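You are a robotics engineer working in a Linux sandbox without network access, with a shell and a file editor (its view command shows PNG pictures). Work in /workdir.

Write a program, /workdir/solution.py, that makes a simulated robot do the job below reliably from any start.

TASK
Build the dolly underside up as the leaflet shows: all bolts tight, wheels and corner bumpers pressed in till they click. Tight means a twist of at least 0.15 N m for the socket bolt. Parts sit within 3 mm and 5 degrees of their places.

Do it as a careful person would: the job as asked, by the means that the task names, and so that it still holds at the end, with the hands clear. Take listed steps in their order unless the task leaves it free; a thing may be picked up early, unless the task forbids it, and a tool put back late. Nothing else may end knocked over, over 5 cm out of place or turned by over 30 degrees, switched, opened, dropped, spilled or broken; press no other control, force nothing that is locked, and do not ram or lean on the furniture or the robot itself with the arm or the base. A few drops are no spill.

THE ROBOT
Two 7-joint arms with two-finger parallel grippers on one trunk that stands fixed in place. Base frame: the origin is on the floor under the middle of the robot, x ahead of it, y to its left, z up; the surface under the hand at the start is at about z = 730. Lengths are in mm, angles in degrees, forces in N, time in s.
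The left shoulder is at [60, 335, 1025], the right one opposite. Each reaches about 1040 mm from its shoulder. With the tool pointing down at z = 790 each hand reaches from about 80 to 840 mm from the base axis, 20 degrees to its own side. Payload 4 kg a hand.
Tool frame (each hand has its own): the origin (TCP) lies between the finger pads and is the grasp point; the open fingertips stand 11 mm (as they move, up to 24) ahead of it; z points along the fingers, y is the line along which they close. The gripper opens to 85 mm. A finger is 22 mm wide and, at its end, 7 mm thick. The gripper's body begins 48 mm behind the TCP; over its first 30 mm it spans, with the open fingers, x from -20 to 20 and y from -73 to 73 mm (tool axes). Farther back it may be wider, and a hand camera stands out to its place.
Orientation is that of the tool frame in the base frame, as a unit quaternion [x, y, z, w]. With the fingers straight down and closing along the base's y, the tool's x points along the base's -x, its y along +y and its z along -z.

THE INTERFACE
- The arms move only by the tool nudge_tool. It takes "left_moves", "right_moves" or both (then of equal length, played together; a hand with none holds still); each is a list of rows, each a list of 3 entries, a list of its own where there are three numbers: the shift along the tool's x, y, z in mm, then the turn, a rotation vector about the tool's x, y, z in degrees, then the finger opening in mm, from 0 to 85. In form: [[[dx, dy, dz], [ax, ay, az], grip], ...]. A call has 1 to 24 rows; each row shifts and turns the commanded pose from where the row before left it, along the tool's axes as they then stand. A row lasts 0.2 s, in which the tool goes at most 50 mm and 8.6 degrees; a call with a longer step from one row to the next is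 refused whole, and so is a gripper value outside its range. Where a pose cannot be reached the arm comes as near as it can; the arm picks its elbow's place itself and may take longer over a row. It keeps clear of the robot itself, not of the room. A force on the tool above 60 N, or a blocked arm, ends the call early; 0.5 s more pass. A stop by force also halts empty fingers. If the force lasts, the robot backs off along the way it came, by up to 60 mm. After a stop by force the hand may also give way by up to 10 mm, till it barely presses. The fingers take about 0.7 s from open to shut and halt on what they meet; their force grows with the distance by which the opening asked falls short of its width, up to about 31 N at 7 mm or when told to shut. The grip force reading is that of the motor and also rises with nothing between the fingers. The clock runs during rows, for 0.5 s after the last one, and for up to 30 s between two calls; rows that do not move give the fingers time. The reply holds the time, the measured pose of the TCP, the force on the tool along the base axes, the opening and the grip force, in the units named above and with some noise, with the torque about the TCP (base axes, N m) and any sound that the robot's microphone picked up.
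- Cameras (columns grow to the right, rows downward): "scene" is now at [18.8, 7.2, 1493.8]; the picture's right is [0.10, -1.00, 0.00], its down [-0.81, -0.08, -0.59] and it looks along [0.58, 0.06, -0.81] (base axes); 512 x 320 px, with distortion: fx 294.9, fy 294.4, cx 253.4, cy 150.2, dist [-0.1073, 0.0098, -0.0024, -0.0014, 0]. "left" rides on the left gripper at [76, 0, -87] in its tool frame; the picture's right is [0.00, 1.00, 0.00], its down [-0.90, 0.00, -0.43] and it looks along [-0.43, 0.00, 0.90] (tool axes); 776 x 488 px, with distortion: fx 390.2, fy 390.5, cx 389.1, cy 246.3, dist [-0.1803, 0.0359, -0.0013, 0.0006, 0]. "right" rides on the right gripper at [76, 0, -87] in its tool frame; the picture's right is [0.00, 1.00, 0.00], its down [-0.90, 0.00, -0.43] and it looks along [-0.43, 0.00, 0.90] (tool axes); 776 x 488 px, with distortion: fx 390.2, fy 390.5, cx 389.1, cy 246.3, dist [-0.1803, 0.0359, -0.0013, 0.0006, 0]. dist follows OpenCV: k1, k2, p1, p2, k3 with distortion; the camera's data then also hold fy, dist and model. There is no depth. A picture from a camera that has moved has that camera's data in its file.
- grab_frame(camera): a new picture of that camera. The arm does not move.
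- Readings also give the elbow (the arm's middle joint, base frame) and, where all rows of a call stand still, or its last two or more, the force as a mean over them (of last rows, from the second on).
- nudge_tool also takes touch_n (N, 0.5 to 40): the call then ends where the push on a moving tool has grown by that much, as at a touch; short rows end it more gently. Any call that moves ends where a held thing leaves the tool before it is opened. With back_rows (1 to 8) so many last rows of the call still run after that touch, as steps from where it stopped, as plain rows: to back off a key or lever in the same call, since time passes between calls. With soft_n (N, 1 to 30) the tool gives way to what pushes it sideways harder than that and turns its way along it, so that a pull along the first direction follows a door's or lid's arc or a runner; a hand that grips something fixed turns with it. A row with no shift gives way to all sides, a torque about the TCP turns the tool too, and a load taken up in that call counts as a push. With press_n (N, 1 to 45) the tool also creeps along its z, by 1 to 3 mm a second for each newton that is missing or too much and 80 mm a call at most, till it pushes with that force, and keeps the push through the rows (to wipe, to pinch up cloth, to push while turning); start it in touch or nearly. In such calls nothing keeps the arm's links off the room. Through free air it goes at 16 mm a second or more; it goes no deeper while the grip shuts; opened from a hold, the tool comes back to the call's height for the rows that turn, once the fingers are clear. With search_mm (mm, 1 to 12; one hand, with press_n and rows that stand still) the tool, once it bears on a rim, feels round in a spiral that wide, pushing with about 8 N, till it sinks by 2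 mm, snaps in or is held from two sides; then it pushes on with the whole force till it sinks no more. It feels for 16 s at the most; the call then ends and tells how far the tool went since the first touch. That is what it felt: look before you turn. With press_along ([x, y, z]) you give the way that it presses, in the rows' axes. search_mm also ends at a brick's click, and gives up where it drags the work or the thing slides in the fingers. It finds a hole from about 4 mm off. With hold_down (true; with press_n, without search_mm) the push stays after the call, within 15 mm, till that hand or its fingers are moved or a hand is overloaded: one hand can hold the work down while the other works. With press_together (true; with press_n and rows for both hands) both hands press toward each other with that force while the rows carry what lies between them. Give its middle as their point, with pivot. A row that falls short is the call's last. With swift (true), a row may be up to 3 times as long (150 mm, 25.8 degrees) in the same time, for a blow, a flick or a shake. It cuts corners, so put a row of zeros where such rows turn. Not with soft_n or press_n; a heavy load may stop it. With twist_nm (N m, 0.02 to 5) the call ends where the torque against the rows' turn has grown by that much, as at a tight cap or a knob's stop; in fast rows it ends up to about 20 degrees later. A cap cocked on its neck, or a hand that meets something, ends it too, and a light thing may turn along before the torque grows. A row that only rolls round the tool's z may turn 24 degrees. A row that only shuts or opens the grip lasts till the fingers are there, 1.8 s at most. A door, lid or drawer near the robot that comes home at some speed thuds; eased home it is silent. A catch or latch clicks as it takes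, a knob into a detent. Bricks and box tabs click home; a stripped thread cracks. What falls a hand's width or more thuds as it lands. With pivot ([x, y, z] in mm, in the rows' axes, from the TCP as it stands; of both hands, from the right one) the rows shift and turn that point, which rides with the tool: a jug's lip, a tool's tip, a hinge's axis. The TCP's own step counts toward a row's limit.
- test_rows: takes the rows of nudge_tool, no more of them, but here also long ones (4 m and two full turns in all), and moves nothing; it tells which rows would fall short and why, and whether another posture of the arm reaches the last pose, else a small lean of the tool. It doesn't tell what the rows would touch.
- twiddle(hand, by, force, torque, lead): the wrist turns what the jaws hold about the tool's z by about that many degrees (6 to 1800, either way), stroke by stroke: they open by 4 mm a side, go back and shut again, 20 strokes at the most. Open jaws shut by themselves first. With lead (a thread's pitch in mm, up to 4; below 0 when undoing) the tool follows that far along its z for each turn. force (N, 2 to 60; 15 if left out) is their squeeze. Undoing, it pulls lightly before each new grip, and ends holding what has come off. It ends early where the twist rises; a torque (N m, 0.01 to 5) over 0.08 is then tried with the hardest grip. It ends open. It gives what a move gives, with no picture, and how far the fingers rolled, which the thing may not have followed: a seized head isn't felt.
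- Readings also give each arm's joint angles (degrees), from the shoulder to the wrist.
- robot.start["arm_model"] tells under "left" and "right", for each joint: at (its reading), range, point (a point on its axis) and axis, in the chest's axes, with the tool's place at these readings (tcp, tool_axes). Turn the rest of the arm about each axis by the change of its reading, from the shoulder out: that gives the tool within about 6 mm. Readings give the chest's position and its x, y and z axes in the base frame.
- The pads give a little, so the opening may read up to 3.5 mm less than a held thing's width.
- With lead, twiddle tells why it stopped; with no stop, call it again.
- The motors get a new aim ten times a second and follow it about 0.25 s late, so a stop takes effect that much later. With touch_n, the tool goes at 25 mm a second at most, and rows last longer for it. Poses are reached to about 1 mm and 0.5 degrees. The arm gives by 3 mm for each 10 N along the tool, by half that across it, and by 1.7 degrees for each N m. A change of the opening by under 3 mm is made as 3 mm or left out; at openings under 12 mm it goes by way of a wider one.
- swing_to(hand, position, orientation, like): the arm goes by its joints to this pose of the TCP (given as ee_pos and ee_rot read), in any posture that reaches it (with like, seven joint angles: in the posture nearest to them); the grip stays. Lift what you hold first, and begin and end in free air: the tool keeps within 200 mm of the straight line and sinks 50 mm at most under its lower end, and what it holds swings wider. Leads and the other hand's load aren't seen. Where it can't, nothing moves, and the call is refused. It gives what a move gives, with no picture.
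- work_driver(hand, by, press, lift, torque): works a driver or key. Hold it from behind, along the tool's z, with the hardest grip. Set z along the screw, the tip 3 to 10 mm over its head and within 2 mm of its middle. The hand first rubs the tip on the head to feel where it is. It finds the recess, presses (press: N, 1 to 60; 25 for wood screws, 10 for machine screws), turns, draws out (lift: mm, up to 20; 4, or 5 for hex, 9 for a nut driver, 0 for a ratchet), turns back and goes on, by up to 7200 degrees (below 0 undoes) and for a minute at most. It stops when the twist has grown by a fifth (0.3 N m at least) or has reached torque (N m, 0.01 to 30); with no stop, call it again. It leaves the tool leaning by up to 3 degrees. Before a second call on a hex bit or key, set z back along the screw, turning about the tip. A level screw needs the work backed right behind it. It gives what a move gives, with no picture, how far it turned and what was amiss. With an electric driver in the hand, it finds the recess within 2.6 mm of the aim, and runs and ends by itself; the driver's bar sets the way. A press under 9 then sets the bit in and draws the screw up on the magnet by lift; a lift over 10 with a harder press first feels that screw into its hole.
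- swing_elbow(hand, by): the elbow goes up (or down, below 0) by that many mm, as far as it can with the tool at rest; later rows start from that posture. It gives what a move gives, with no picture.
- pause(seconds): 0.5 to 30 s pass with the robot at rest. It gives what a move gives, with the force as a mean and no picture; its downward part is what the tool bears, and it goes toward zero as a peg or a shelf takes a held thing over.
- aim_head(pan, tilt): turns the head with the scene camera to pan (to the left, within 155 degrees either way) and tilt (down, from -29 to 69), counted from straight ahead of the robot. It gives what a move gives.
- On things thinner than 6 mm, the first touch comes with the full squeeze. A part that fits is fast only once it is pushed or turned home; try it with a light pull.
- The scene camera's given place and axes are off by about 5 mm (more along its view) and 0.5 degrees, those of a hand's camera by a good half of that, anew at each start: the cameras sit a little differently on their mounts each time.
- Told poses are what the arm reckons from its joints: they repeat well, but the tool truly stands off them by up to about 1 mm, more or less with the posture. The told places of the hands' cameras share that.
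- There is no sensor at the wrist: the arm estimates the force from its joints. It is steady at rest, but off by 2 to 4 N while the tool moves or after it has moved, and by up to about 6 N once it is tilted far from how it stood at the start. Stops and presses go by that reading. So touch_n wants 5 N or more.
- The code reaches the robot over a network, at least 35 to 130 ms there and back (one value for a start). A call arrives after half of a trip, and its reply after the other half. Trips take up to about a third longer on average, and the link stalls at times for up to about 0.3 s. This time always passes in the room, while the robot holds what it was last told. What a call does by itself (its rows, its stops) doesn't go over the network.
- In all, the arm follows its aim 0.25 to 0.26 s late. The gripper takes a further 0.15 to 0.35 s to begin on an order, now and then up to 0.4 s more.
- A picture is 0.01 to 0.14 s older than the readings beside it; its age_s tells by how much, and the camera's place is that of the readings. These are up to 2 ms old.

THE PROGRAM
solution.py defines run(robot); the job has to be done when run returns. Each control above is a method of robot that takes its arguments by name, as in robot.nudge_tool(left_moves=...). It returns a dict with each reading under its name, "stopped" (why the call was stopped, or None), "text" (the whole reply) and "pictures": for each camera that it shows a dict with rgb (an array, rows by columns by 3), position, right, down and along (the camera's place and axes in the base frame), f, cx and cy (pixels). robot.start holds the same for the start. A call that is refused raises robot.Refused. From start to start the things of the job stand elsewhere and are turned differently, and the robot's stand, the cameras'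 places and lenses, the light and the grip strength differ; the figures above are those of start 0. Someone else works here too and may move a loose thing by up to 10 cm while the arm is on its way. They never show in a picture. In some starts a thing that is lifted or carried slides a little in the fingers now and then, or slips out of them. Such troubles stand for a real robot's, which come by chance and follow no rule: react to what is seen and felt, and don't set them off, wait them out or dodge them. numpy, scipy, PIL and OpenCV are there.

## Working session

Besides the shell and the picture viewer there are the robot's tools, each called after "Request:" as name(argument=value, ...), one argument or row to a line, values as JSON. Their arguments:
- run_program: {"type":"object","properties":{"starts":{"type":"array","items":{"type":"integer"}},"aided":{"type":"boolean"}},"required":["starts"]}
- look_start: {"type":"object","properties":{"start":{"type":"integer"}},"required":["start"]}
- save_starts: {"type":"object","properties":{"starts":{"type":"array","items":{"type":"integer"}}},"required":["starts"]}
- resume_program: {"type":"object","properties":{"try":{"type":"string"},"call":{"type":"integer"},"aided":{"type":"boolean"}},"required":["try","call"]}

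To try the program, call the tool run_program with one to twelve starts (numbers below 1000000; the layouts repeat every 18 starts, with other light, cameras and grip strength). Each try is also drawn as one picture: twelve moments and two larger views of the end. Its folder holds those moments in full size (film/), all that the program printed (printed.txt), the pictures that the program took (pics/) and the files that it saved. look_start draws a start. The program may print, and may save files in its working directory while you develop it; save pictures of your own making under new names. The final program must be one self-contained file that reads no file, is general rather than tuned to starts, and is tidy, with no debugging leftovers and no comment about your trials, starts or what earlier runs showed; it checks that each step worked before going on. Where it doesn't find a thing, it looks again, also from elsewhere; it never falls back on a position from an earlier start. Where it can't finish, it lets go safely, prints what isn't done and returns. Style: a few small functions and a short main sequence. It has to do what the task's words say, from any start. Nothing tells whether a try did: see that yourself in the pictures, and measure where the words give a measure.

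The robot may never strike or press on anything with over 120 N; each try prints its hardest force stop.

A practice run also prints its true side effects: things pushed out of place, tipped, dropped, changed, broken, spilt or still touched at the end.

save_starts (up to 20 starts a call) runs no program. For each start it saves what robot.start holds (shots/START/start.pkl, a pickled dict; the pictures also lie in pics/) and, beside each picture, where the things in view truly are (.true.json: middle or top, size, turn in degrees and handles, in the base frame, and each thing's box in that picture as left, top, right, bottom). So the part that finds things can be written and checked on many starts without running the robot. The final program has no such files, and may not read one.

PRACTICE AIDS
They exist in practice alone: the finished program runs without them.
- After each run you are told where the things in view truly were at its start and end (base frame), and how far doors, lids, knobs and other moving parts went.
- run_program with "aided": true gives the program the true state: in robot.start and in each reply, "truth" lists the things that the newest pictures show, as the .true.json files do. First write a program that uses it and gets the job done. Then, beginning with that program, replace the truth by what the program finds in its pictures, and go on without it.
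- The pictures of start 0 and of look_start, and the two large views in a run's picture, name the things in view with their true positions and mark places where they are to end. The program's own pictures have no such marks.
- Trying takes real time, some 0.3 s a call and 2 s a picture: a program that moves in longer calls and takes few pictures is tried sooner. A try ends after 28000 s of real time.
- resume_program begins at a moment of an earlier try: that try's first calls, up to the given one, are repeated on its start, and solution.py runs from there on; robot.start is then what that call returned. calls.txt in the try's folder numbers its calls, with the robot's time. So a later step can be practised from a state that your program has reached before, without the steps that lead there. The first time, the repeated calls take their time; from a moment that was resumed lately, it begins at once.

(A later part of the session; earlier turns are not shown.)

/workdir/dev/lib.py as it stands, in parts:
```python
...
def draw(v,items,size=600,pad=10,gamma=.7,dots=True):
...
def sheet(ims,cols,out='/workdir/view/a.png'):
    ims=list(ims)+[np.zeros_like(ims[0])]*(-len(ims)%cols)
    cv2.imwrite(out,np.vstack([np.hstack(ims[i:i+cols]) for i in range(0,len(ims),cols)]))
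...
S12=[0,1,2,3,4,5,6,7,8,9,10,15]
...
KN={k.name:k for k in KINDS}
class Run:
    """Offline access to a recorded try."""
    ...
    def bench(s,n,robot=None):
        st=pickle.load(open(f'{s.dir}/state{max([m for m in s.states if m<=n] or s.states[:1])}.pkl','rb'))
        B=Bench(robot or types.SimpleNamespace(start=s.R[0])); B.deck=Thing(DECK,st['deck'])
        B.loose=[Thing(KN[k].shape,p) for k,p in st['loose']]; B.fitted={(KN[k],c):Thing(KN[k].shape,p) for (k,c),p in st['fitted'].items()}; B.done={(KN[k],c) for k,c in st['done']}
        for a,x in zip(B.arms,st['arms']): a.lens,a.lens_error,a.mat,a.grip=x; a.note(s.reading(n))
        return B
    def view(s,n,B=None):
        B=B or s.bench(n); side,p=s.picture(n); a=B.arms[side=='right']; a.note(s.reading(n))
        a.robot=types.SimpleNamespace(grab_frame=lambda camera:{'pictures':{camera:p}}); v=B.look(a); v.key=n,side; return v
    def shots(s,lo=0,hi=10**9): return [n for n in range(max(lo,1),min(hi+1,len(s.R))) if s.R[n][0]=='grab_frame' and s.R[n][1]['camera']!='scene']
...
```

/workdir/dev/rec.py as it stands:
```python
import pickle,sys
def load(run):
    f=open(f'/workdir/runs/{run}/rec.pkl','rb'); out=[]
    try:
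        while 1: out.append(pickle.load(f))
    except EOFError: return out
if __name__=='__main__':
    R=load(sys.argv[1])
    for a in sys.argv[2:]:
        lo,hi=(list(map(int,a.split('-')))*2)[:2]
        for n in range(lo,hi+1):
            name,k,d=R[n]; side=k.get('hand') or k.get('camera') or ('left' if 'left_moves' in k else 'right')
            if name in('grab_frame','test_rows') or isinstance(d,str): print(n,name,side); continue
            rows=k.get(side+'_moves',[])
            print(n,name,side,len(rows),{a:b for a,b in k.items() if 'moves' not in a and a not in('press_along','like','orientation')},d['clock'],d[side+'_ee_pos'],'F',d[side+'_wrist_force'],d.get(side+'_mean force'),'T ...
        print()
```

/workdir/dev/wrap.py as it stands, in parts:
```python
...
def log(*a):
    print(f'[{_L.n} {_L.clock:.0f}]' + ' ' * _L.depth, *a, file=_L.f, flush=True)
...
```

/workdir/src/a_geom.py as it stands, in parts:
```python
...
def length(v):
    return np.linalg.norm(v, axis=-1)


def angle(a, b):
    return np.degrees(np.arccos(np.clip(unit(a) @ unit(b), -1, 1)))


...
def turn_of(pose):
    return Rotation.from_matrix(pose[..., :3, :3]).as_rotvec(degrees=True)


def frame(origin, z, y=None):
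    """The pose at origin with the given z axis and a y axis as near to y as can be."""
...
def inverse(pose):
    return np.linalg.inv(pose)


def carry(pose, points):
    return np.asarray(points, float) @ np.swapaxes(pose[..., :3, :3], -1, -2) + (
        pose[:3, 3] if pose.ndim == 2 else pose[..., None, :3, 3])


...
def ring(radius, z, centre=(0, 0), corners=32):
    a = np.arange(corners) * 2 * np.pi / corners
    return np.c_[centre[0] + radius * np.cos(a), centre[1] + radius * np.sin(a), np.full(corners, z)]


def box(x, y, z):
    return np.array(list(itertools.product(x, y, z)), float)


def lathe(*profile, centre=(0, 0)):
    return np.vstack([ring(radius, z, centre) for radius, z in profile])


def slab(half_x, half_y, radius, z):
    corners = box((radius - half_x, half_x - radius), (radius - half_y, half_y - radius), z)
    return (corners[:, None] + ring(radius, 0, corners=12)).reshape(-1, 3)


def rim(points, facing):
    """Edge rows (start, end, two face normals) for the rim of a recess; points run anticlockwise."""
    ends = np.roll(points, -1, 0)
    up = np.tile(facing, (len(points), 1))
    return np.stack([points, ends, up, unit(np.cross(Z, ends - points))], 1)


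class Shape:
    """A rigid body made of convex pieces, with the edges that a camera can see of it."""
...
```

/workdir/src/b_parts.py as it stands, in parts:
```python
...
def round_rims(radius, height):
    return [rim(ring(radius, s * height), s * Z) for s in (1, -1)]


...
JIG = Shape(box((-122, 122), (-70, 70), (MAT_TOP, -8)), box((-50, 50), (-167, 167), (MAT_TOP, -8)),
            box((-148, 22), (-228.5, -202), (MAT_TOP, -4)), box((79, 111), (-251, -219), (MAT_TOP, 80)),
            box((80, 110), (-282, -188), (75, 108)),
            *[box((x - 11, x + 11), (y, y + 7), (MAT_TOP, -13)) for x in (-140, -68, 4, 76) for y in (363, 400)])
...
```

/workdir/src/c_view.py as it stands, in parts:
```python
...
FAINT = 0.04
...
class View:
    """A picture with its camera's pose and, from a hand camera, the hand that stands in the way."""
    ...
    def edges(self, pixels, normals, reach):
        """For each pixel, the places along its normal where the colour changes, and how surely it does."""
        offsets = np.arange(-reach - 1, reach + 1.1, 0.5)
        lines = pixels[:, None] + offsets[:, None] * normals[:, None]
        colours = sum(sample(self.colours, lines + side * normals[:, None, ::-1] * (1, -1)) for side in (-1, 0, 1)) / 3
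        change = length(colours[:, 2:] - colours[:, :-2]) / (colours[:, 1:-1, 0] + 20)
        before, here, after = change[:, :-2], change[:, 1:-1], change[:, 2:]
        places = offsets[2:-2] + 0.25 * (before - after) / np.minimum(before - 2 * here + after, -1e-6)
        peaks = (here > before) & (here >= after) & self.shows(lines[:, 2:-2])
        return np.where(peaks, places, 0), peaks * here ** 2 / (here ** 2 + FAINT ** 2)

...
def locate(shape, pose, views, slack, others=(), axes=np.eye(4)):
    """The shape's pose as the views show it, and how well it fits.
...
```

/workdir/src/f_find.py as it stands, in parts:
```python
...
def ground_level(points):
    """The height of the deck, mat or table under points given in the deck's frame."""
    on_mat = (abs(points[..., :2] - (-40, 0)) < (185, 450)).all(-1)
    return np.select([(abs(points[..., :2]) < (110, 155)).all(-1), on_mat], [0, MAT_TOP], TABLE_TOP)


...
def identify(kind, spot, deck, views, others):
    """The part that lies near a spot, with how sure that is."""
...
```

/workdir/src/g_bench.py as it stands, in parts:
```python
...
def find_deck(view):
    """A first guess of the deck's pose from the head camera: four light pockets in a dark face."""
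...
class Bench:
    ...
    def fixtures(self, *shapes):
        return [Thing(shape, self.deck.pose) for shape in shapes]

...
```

View /workdir/view/a.png

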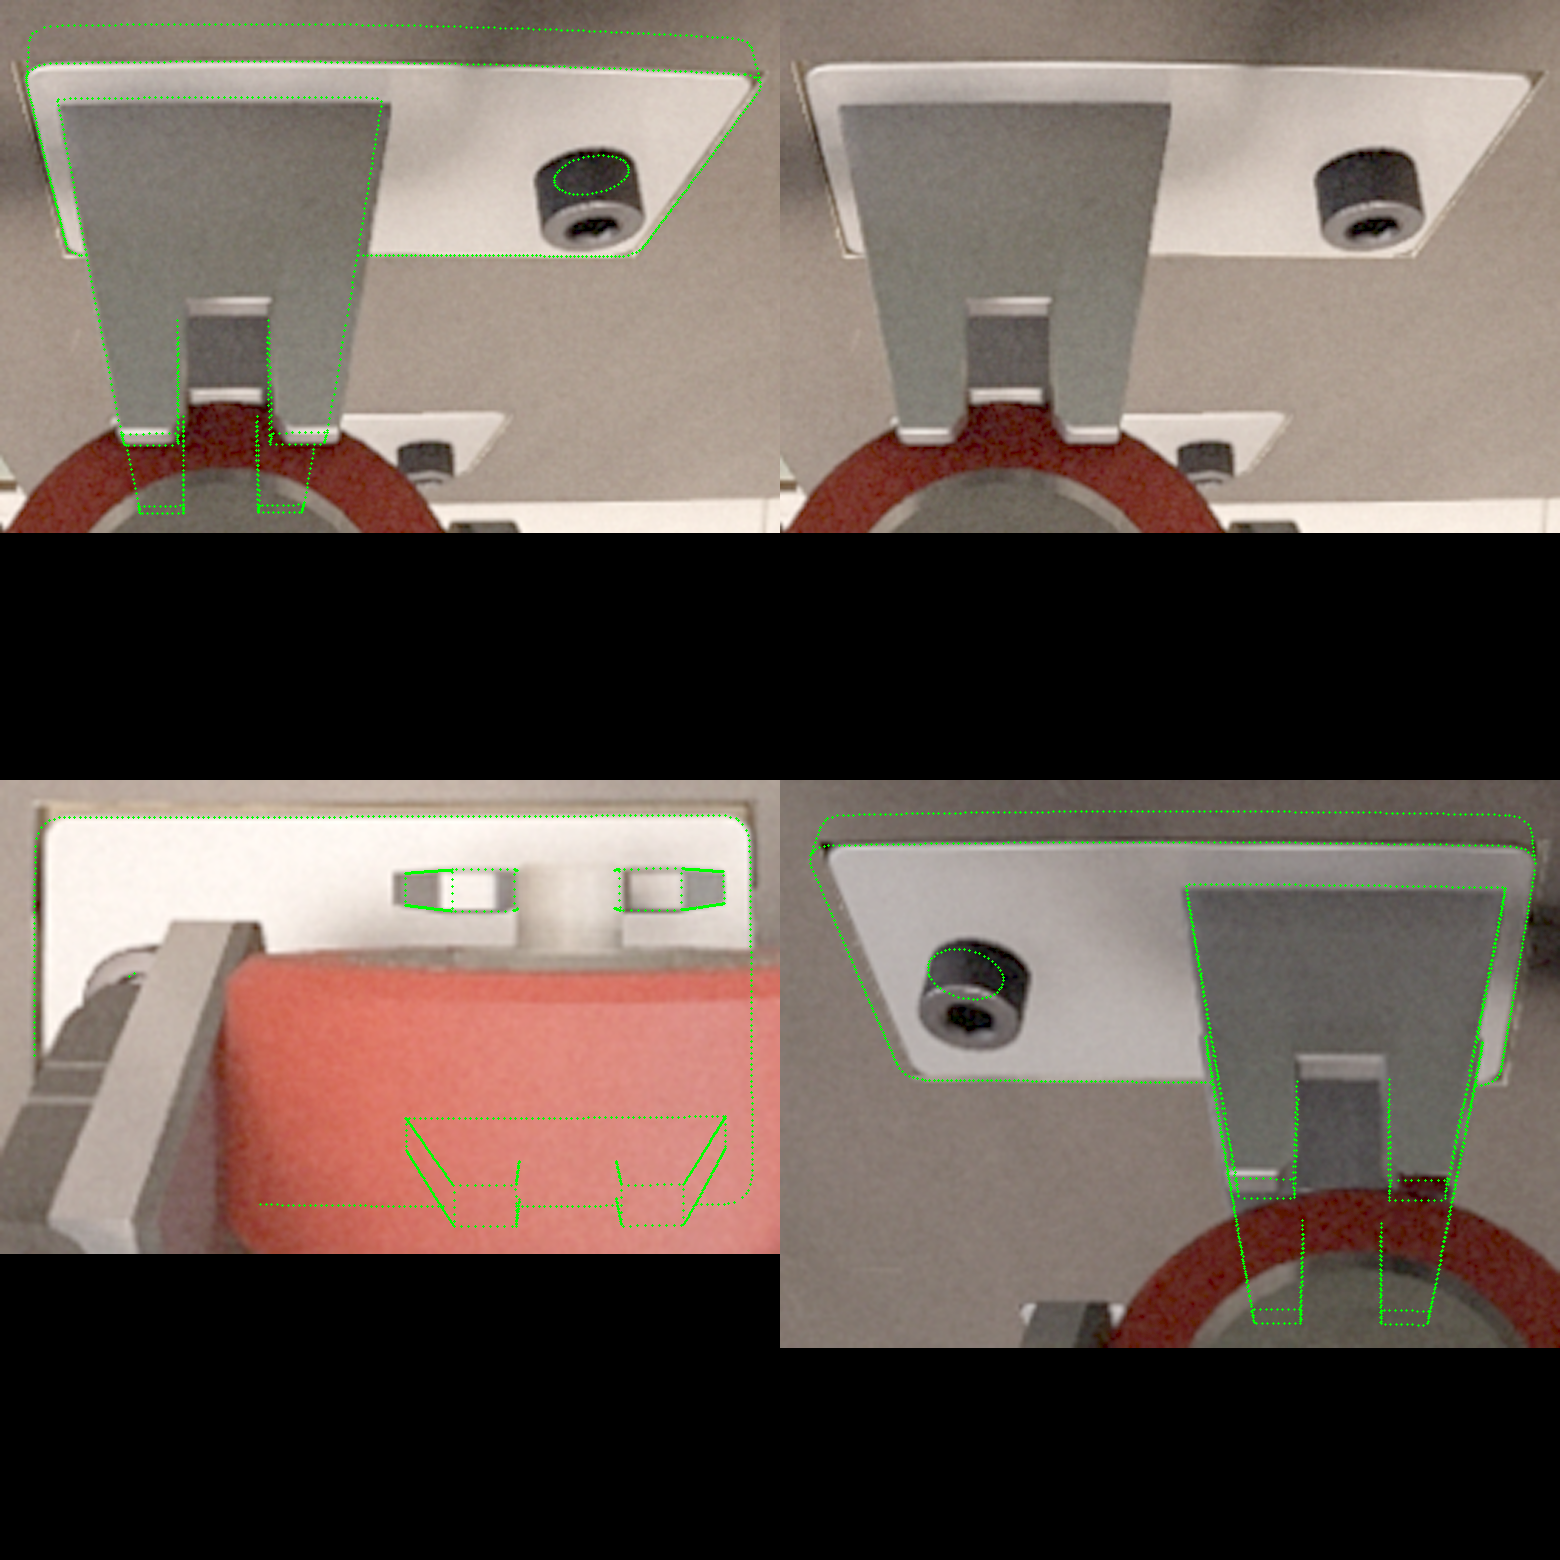

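```bash
cd /workdir && cat > dev/shapes.py <<'E'
exec(open('/workdir/dev/lib.py').read())
import re
def scenes(runs):
    out=[]
    for run in runs:
        r=Run(run); kind=None
        for l in open(r.dir+'/log.txt'):
            m=re.match(r'\[(\d+) \d+\]\s+> examine \w+ (\w+)',l)
            if m: kind=KN[m[2]]; n0=int(m[1])
            m=re.match(r'\[(\d+) \d+\]\s+< examine \[(.*)\]/(\d+)',l)
            if m:
                n=int(m[1]); B=r.bench(n0); V=[r.view(k,B) for k in r.shots(n0+1,n)]; mid=np.array(m[2].split(),float)
                sp=carry(inverse(B.deck.pose),mid)
                s,p=identify(kind,carry(B.deck.pose,(*sp[:2],ground_level(sp))),B.deck.pose,V,B.fixtures(JIG))
                if p: out.append((kind.name,run,n,V,p.pose,ground_level(sp)+B.deck.pose[2,3]))
    return out
if __name__=='__main__':
    S=scenes(['013_start0','013_start3','014_start0','014_start1','014_start2','014_start3'])
    for s in S:
        for v in s[3]: v.__dict__.pop('robot',None)
    pickle.dump([(a,b,c,[vars(v) for v in V],T,g) for a,b,c,V,T,g in S],open('view/scenes.pkl','wb'))
    import collections; print(collections.Counter(s[0] for s in S))
E
python dev/shapes.py; ls -la view/scenes.pkl; python - <<'E'
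exec(open('/workdir/dev/lib.py').read())
S=pickle.load(open('view/scenes.pkl','rb'))
def mk(d): v=View.__new__(View); v.__dict__.update(d); return v
ims=[]
for name,k in [('wheel',0),('wheel',3),('wheel',5),('bumper',2),('bolt',1),('fork',6)]:
    s=[s for s in S if s[0]==name][k]; ims.append(draw(mk(s[3][-1]),[(KN[name].shape,s[4])],520,pad=6))
sheet(ims,3)
E
```

```text
Counter({'fork': 24, 'wheel': 8, 'bumper': 7, 'bolt': 7})
-rw-r--r-- 1 agent agent 557522624 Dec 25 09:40 view/scenes.pkl
```

View /workdir/view/a.png

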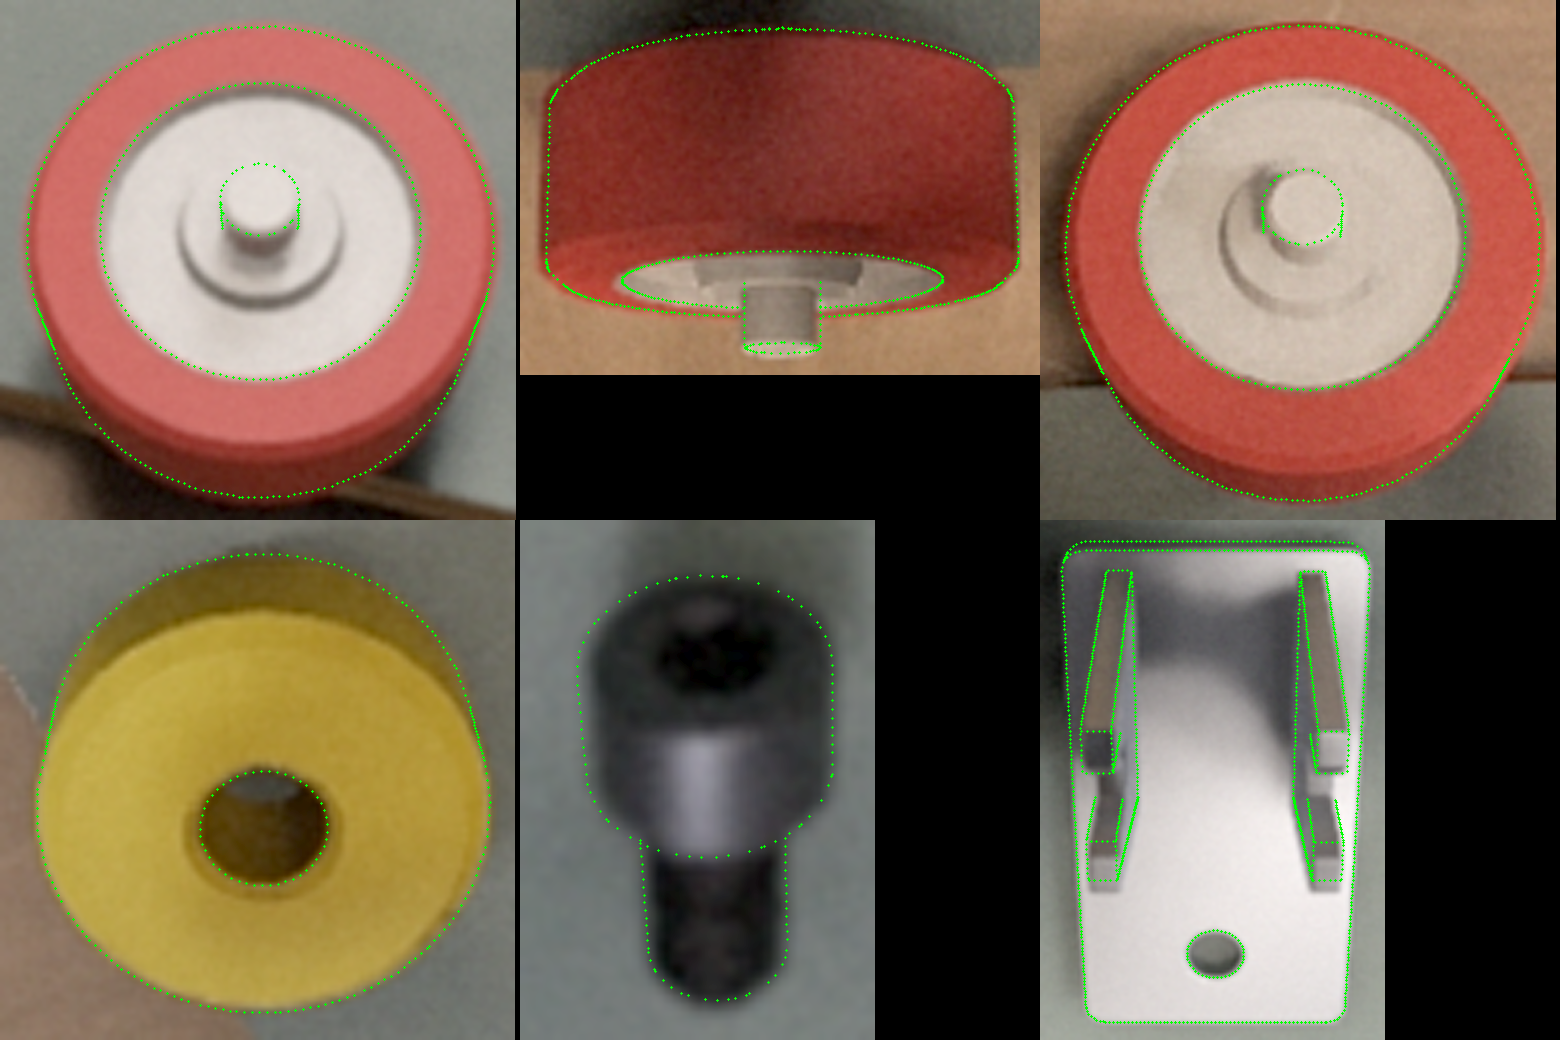

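```bash
cd /workdir && python - <<'E'
def sub(f,a,b):
    s=open(f).read(); assert s.count(a)==1,(f,a,s.count(a)); open(f,'w').write(s.replace(a,b))
sub('src/c_view.py',"""        change = length(colours[:, 2:] - colours[:, :-2]) / (colours[:, 1:-1, 0] + 20)
""","""        change = length(colours[:, 2:] - colours[:, :-2])
""")
sub('src/c_view.py',"""peaks * here ** 2 / (here ** 2 + FAINT ** 2)""","""peaks * here ** 2 / (here ** 2 + (FAINT * (colours[:, 2:-2, 0] + 20)) ** 2)""")
E
cat > dev/fitshape.py <<'E'
exec(open('/workdir/dev/lib.py').read())
S=pickle.load(open('/workdir/view/scenes.pkl','rb'))
def mk(d): v=View.__new__(View); v.__dict__.update(d); return v
name=sys.argv[1]
S=[(run,n,[mk(v) for v in V],T,g) for a,run,n,V,T,g in S if a==name]
def fork(hx,hy,r,th,yi,yo,base,top,h,sl,lead,hole,holex,ear):
    pieces=[slab(hx,hy,r,(0,th))]; slot=30; mid=base+(top-base)*(slot-th)/(h-th)
    for y in ((yi,yo),(-yi,-yo)):
        pieces.append(np.vstack([box((ear-base,ear+base),y,[th]),box((ear-mid,ear+mid),y,[slot])]))
        for s in (1,-1):
            pieces.append(np.vstack([box(ear+s*np.array([sl,mid]),y,[slot]),box([ear+s*sl],y,[h-3]),box(ear+s*np.array([lead,top]),y,[h])]))
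    sh=Shape(*pieces,rims=[rim(ring(hole,th,(holex,0)),Z)]); sh.edges=sh.edges[(sh.edges[:,:2,2]!=slot).any(1)]; return sh
def wheel(R,w,cr,cz,rr,ar,al): return Shape(lathe((R-cr,-w),(R,cz-w),(R,w-cz),(R-cr,w)),lathe((ar,-al),(ar,al)),rims=round_rims(rr,w))
def bumper(R,w,cr,cz,rr,rz): return Shape(lathe((R-cr,-w),(R,cz-w),(R,w-cz),(R-cr,w)),rims=round_rims(rr,w-rz))
def bolt(R,h,c,r,L,t): return Shape(lathe((R,0),(R,h-c),(R-c,h)),lathe((r,0),(r,t-L),(r-t,-L)))
F,P={'fork':(fork,dict(hx=41,hy=22,r=3,th=5,yi=12,yo=15.6,base=18,top=11,h=44,sl=4.5,lead=6,hole=4.7,holex=27,ear=-20)),
 'wheel':(wheel,dict(R=25,w=10,cr=1.5,cz=1.5,rr=17,ar=4,al=17)),'bumper':(bumper,dict(R=18,w=8,cr=2,cz=2,rr=5,rz=.01)),'bolt':(bolt,dict(R=6.5,h=8,c=.6,r=3.9,L=16,t=.8))}[name]
if name=='fork': S=[s for s in S if angle(s[3][:3,2],Z)<3][::2]
def score(P,keep=False):
    sh=F(**P); out=[]
    for i,(run,n,V,T,g) in enumerate(S):
        sl=(1,1,1,2,2,2)
        if name=='fork' or (name=='bumper' and angle(T[:3,2],Z)<6):
            T=frame([*T[:2,3],g+(P['w'] if name=='bumper' else 0)],Z,T[:3,1]); sl=(1,1,.3,.05,.05,2)
        T2,m=locate(sh,T,V,sl); out.append(m)
        if keep: S[i]=(run,n,V,T2,g); print(run,n,round(m,2),(T2[:3,3]-T[:3,3]).round(1),end=';')
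    return np.mean(out)
print(score(P,True))
for rnd in range(3):
    for k in P:
        ds=np.array([-.6,-.3,0,.3,.6]); ds=ds[P[k]+ds>0] if P[k]>0 else ds
        sc=np.array([score({**P,k:P[k]+d}) for d in ds]); c=np.polyfit(ds,sc,2); d=np.clip(-c[1]/2/c[0],ds[0],ds[-1]) if c[0]<0 else ds[sc.argmax()]
        P[k]=round(P[k]+d,2)
    print(name,round(score(P),3),{k:float(v) for k,v in P.items()},flush=True)
score(P,True)
E
(python dev/fitshape.py fork > view/o1.txt 2>&1 &); for k in wheel bumper bolt; do python dev/fitshape.py $k; echo; done; sleep 30; cat view/o1.txt
```

```text
013_start0 149 0.74 [-0.4  0.6  1.5];013_start3 109 0.7 [0.2 0.1 1.7];013_start3 144 0.58 [-0.1 -1.1  0.8];014_start3 414 0.75 [ 0.3 -2.3  1.7];014_start3 449 0.71 [-0.2 -1.8  1.1];014_start3 479 0.73 [-0.1 -0.3  2. ];014_start3 561 0.8 [0.  0.2 1.5];014_start3 594 0.78 [-0.2 -0.5  1.7];0.7252512447055259
wheel 0.732 {'R': 24.99, 'w': 9.98, 'cr': 1.84, 'cz': 1.62, 'rr': 16.97, 'ar': 3.7, 'al': 16.48}
wheel 0.738 {'R': 25.01, 'w': 9.98, 'cr': 2.27, 'cz': 1.69, 'rr': 16.96, 'ar': 3.69, 'al': 15.88}
wheel 0.737 {'R': 25.03, 'w': 10.02, 'cr': 1.97, 'cz': 1.76, 'rr': 16.97, 'ar': 3.61, 'al': 15.88}
013_start0 149 0.71 [-0.   0.1  0.2];013_start3 109 0.7 [0.  0.  0.2];013_start3 144 0.59 [ 0.  -0.2  0.1];014_start3 414 0.76 [ 0.  -0.4  0.3];014_start3 449 0.73 [-0.1 -0.6  0.3];014_start3 479 0.76 [ 0.  -0.   0.1];014_start3 561 0.8 [-0.  -0.   0.1];014_start3 594 0.82 [-0.  -0.1  0.4];
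013_start3 176 0.75 [ 0.2 -0.1  0.3];013_start3 207 0.75 [ 0.1 -0.1  0.3];014_start3 625 0.74 [ 0.2 -0.2  0.3];014_start3 655 0.74 [-0.   0.1  0.4];014_start3 719 0.75 [ 0.2 -0.   0.5];014_start3 751 0.76 [-0.2  0.   0.2];014_start3 781 0.72 [ 0.   0.1 -0.1];0.7422615143359491
bumper 0.784 {'R': 17.99, 'w': 8.12, 'cr': 1.4, 'cz': 1.84, 'rr': 5.04, 'rz': 0.46}
bumper 0.796 {'R': 17.94, 'w': 8.16, 'cr': 1.61, 'cz': 1.95, 'rr': 4.44, 'rz': 1.06}
bumper 0.799 {'R': 17.92, 'w': 8.27, 'cr': 1.82, 'cz': 2.02, 'rr': 4.74, 'rz': 1.06}
013_start3 176 0.84 [-0.1  0.   0.2];013_start3 207 0.85 [-0.   0.   0.2];014_start3 625 0.83 [-0.1  0.   0.2];014_start3 655 0.78 [-0.   0.   0.3];014_start3 719 0.78 [ 0.  -0.   0.5];014_start3 751 0.83 [0.1 0.  0.1];014_start3 781 0.68 [0.  0.  0.1];
013_start3 264 0.79 [0.1 0.1 0.4];014_start1 205 0.78 [ 0.2 -0.2 -0.5];014_start2 292 0.87 [ 0.   0.  -0.2];014_start3 160 0.82 [0.  0.1 0.3];014_start3 222 0.9 [-0.1 -0.1 -0.1];014_start3 283 0.84 [ 0.1  0.  -0.1];014_start3 347 0.9 [ 0.2 -0.1  0.3];0.844160170726701
bolt 0.861 {'R': 6.45, 'h': 8.04, 'c': 0.61, 'r': 3.87, 'L': 15.73, 't': 0.9}
bolt 0.87 {'R': 6.44, 'h': 8.16, 'c': 0.63, 'r': 3.86, 'L': 15.7, 't': 0.9}
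bolt 0.864 {'R': 6.41, 'h': 8.26, 'c': 0.63, 'r': 3.84, 'L': 15.66, 't': 0.88}
013_start3 264 0.81 [-0.1 -0.1  0. ];014_start1 205 0.82 [ 0.1 -0.2 -0.1];014_start2 292 0.91 [0.1 0.  0.1];014_start3 160 0.85 [-0.1 -0.1  0.1];014_start3 222 0.91 [-0.  -0.   0.1];014_start3 283 0.83 [ 0.1 -0.   0. ];014_start3 347 0.92 [-0.   0.   0.2];
013_start0 60 0.56 [-0.3  0.  -0.9];013_start3 60 0.48 [-0.1 -0.  -0.7];013_start3 240 0.52 [-0.3  0.1 -0.4];014_start0 86 0.55 [-0.2 -0.1 -0.6];014_start0 204 0.53 [ 0.3 -0.1 -0.3];014_start1 62 0.58 [ 0.2  0.4 -0.7];014_start1 109 0.49 [-0.  -0.1 -0.5];014_start2 62 0.5 [-0.1 -0.6  0. ];014_start2 169 0.54 [-0.6 -0.9 -0.6];014_start2 199 0.5 [-0.9 -0.2 -0. ];014_start3 60 0.43 [ 0.  -0.1 -0.4];014_start3 112 0.48 [-0.6  0.4  0.1];0.5132024004557865
fork 0.637 {'hx': 40.4, 'hy': 21.86, 'r': 2.44, 'th': 5.06, 'yi': 11.69, 'yo': 15.37, 'base': 18.6, 'top': 11.18, 'h': 43.64, 'sl': 4.6, 'lead': 6.6, 'hole': 4.67, 'holex': 26.47, 'ear': -19.4}
```

```bash
sleep 200; cat /workdir/view/o1.txt | tail -3
```

```text
fork 0.663 {'hx': 40.35, 'hy': 21.73, 'r': 2.66, 'th': 5.0, 'yi': 11.68, 'yo': 15.33, 'base': 18.69, 'top': 10.95, 'h': 43.7, 'sl': 4.45, 'lead': 6.22, 'hole': 4.59, 'holex': 26.71, 'ear': -19.02}
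fork 0.674 {'hx': 40.48, 'hy': 21.7, 'r': 2.7, 'th': 4.96, 'yi': 11.66, 'yo': 15.3, 'base': 18.78, 'top': 10.92, 'h': 43.74, 'sl': 4.48, 'lead': 5.62, 'hole': 4.59, 'holex': 26.92, 'ear': -18.93}
013_start0 60 0.74 [0.4 0.  0.5];013_start3 60 0.65 [ 0.2 -0.2  0.4];013_start3 240 0.75 [ 0.6 -0.4  0.9];014_start0 86 0.71 [1.  0.3 0.7];014_start0 204 0.75 [-0.8  0.5  0.8];014_start1 62 0.61 [-0.  -0.1 -0.2];014_start1 109 0.63 [ 0.4 -0.4  0.6];014_start2 62 0.58 [-0.2 -0.6  0.5];014_start2 169 0.65 [0.8 1.1 0.4];014_start2 199 0.66 [-0.3 -0.9  0.8];014_start3 60 0.63 [ 0.3 -0.3  0.8];014_start3 112 0.73 [ 0.4 -0.2  0.9];
```

```bash
cd /workdir && rm view/scenes.pkl; python - <<'E'
exec(open('/workdir/dev/lib.py').read())
for s in range(18):
    d=pickle.load(open(f'shots/{s}/start.pkl','rb'))
    try: D=find_deck(View(d['pictures']['scene'])); print(s,D[:3,3],turn_of(D)[2].round(),end=' | ')
    except Trouble as t: print(s,t,end=' | ')
    if s in S12: print(pickle.load(open(f'view/cal012_{s}.pkl','rb'))[0][:3,3].round())
    else: print()
E
```

```text
0 [584.  48. 760.] 0.0 | [585.  51. 760.]
1 [672. 116. 760.] 0.0 | [684. 100. 760.]
2 [688. 108. 760.] 0.0 | [684. 101. 760.]
3 [544.  -8. 760.] 0.0 | [534.   0. 760.]
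4 [532. 152. 760.] 0.0 | [536. 150. 760.]
5 [540.   0. 760.] 0.0 | [535.  -0. 760.]
6 [624.   4. 760.] 0.0 | [634.  -1. 760.]
7 [540.  92. 760.] 0.0 | [534. 101. 760.]
8 [640. 116. 760.] 0.0 | [634. 100. 760.]
9 [692. 104. 760.] 0.0 | [684. 100. 760.]
10 [636.  52. 760.] 0.0 | [634.  50. 760.]
11 [488.  96. 760.] 0.0 | 
12 [476. 100. 760.] 0.0 | 
13 [576. 100. 760.] 0.0 | 
14 [532.  60. 760.] 0.0 | 
15 [528. 104. 760.] 0.0 | [534.  99. 760.]
16 [484. 116. 760.] 0.0 | 
17 [532.   8. 760.] 0.0 | 
```

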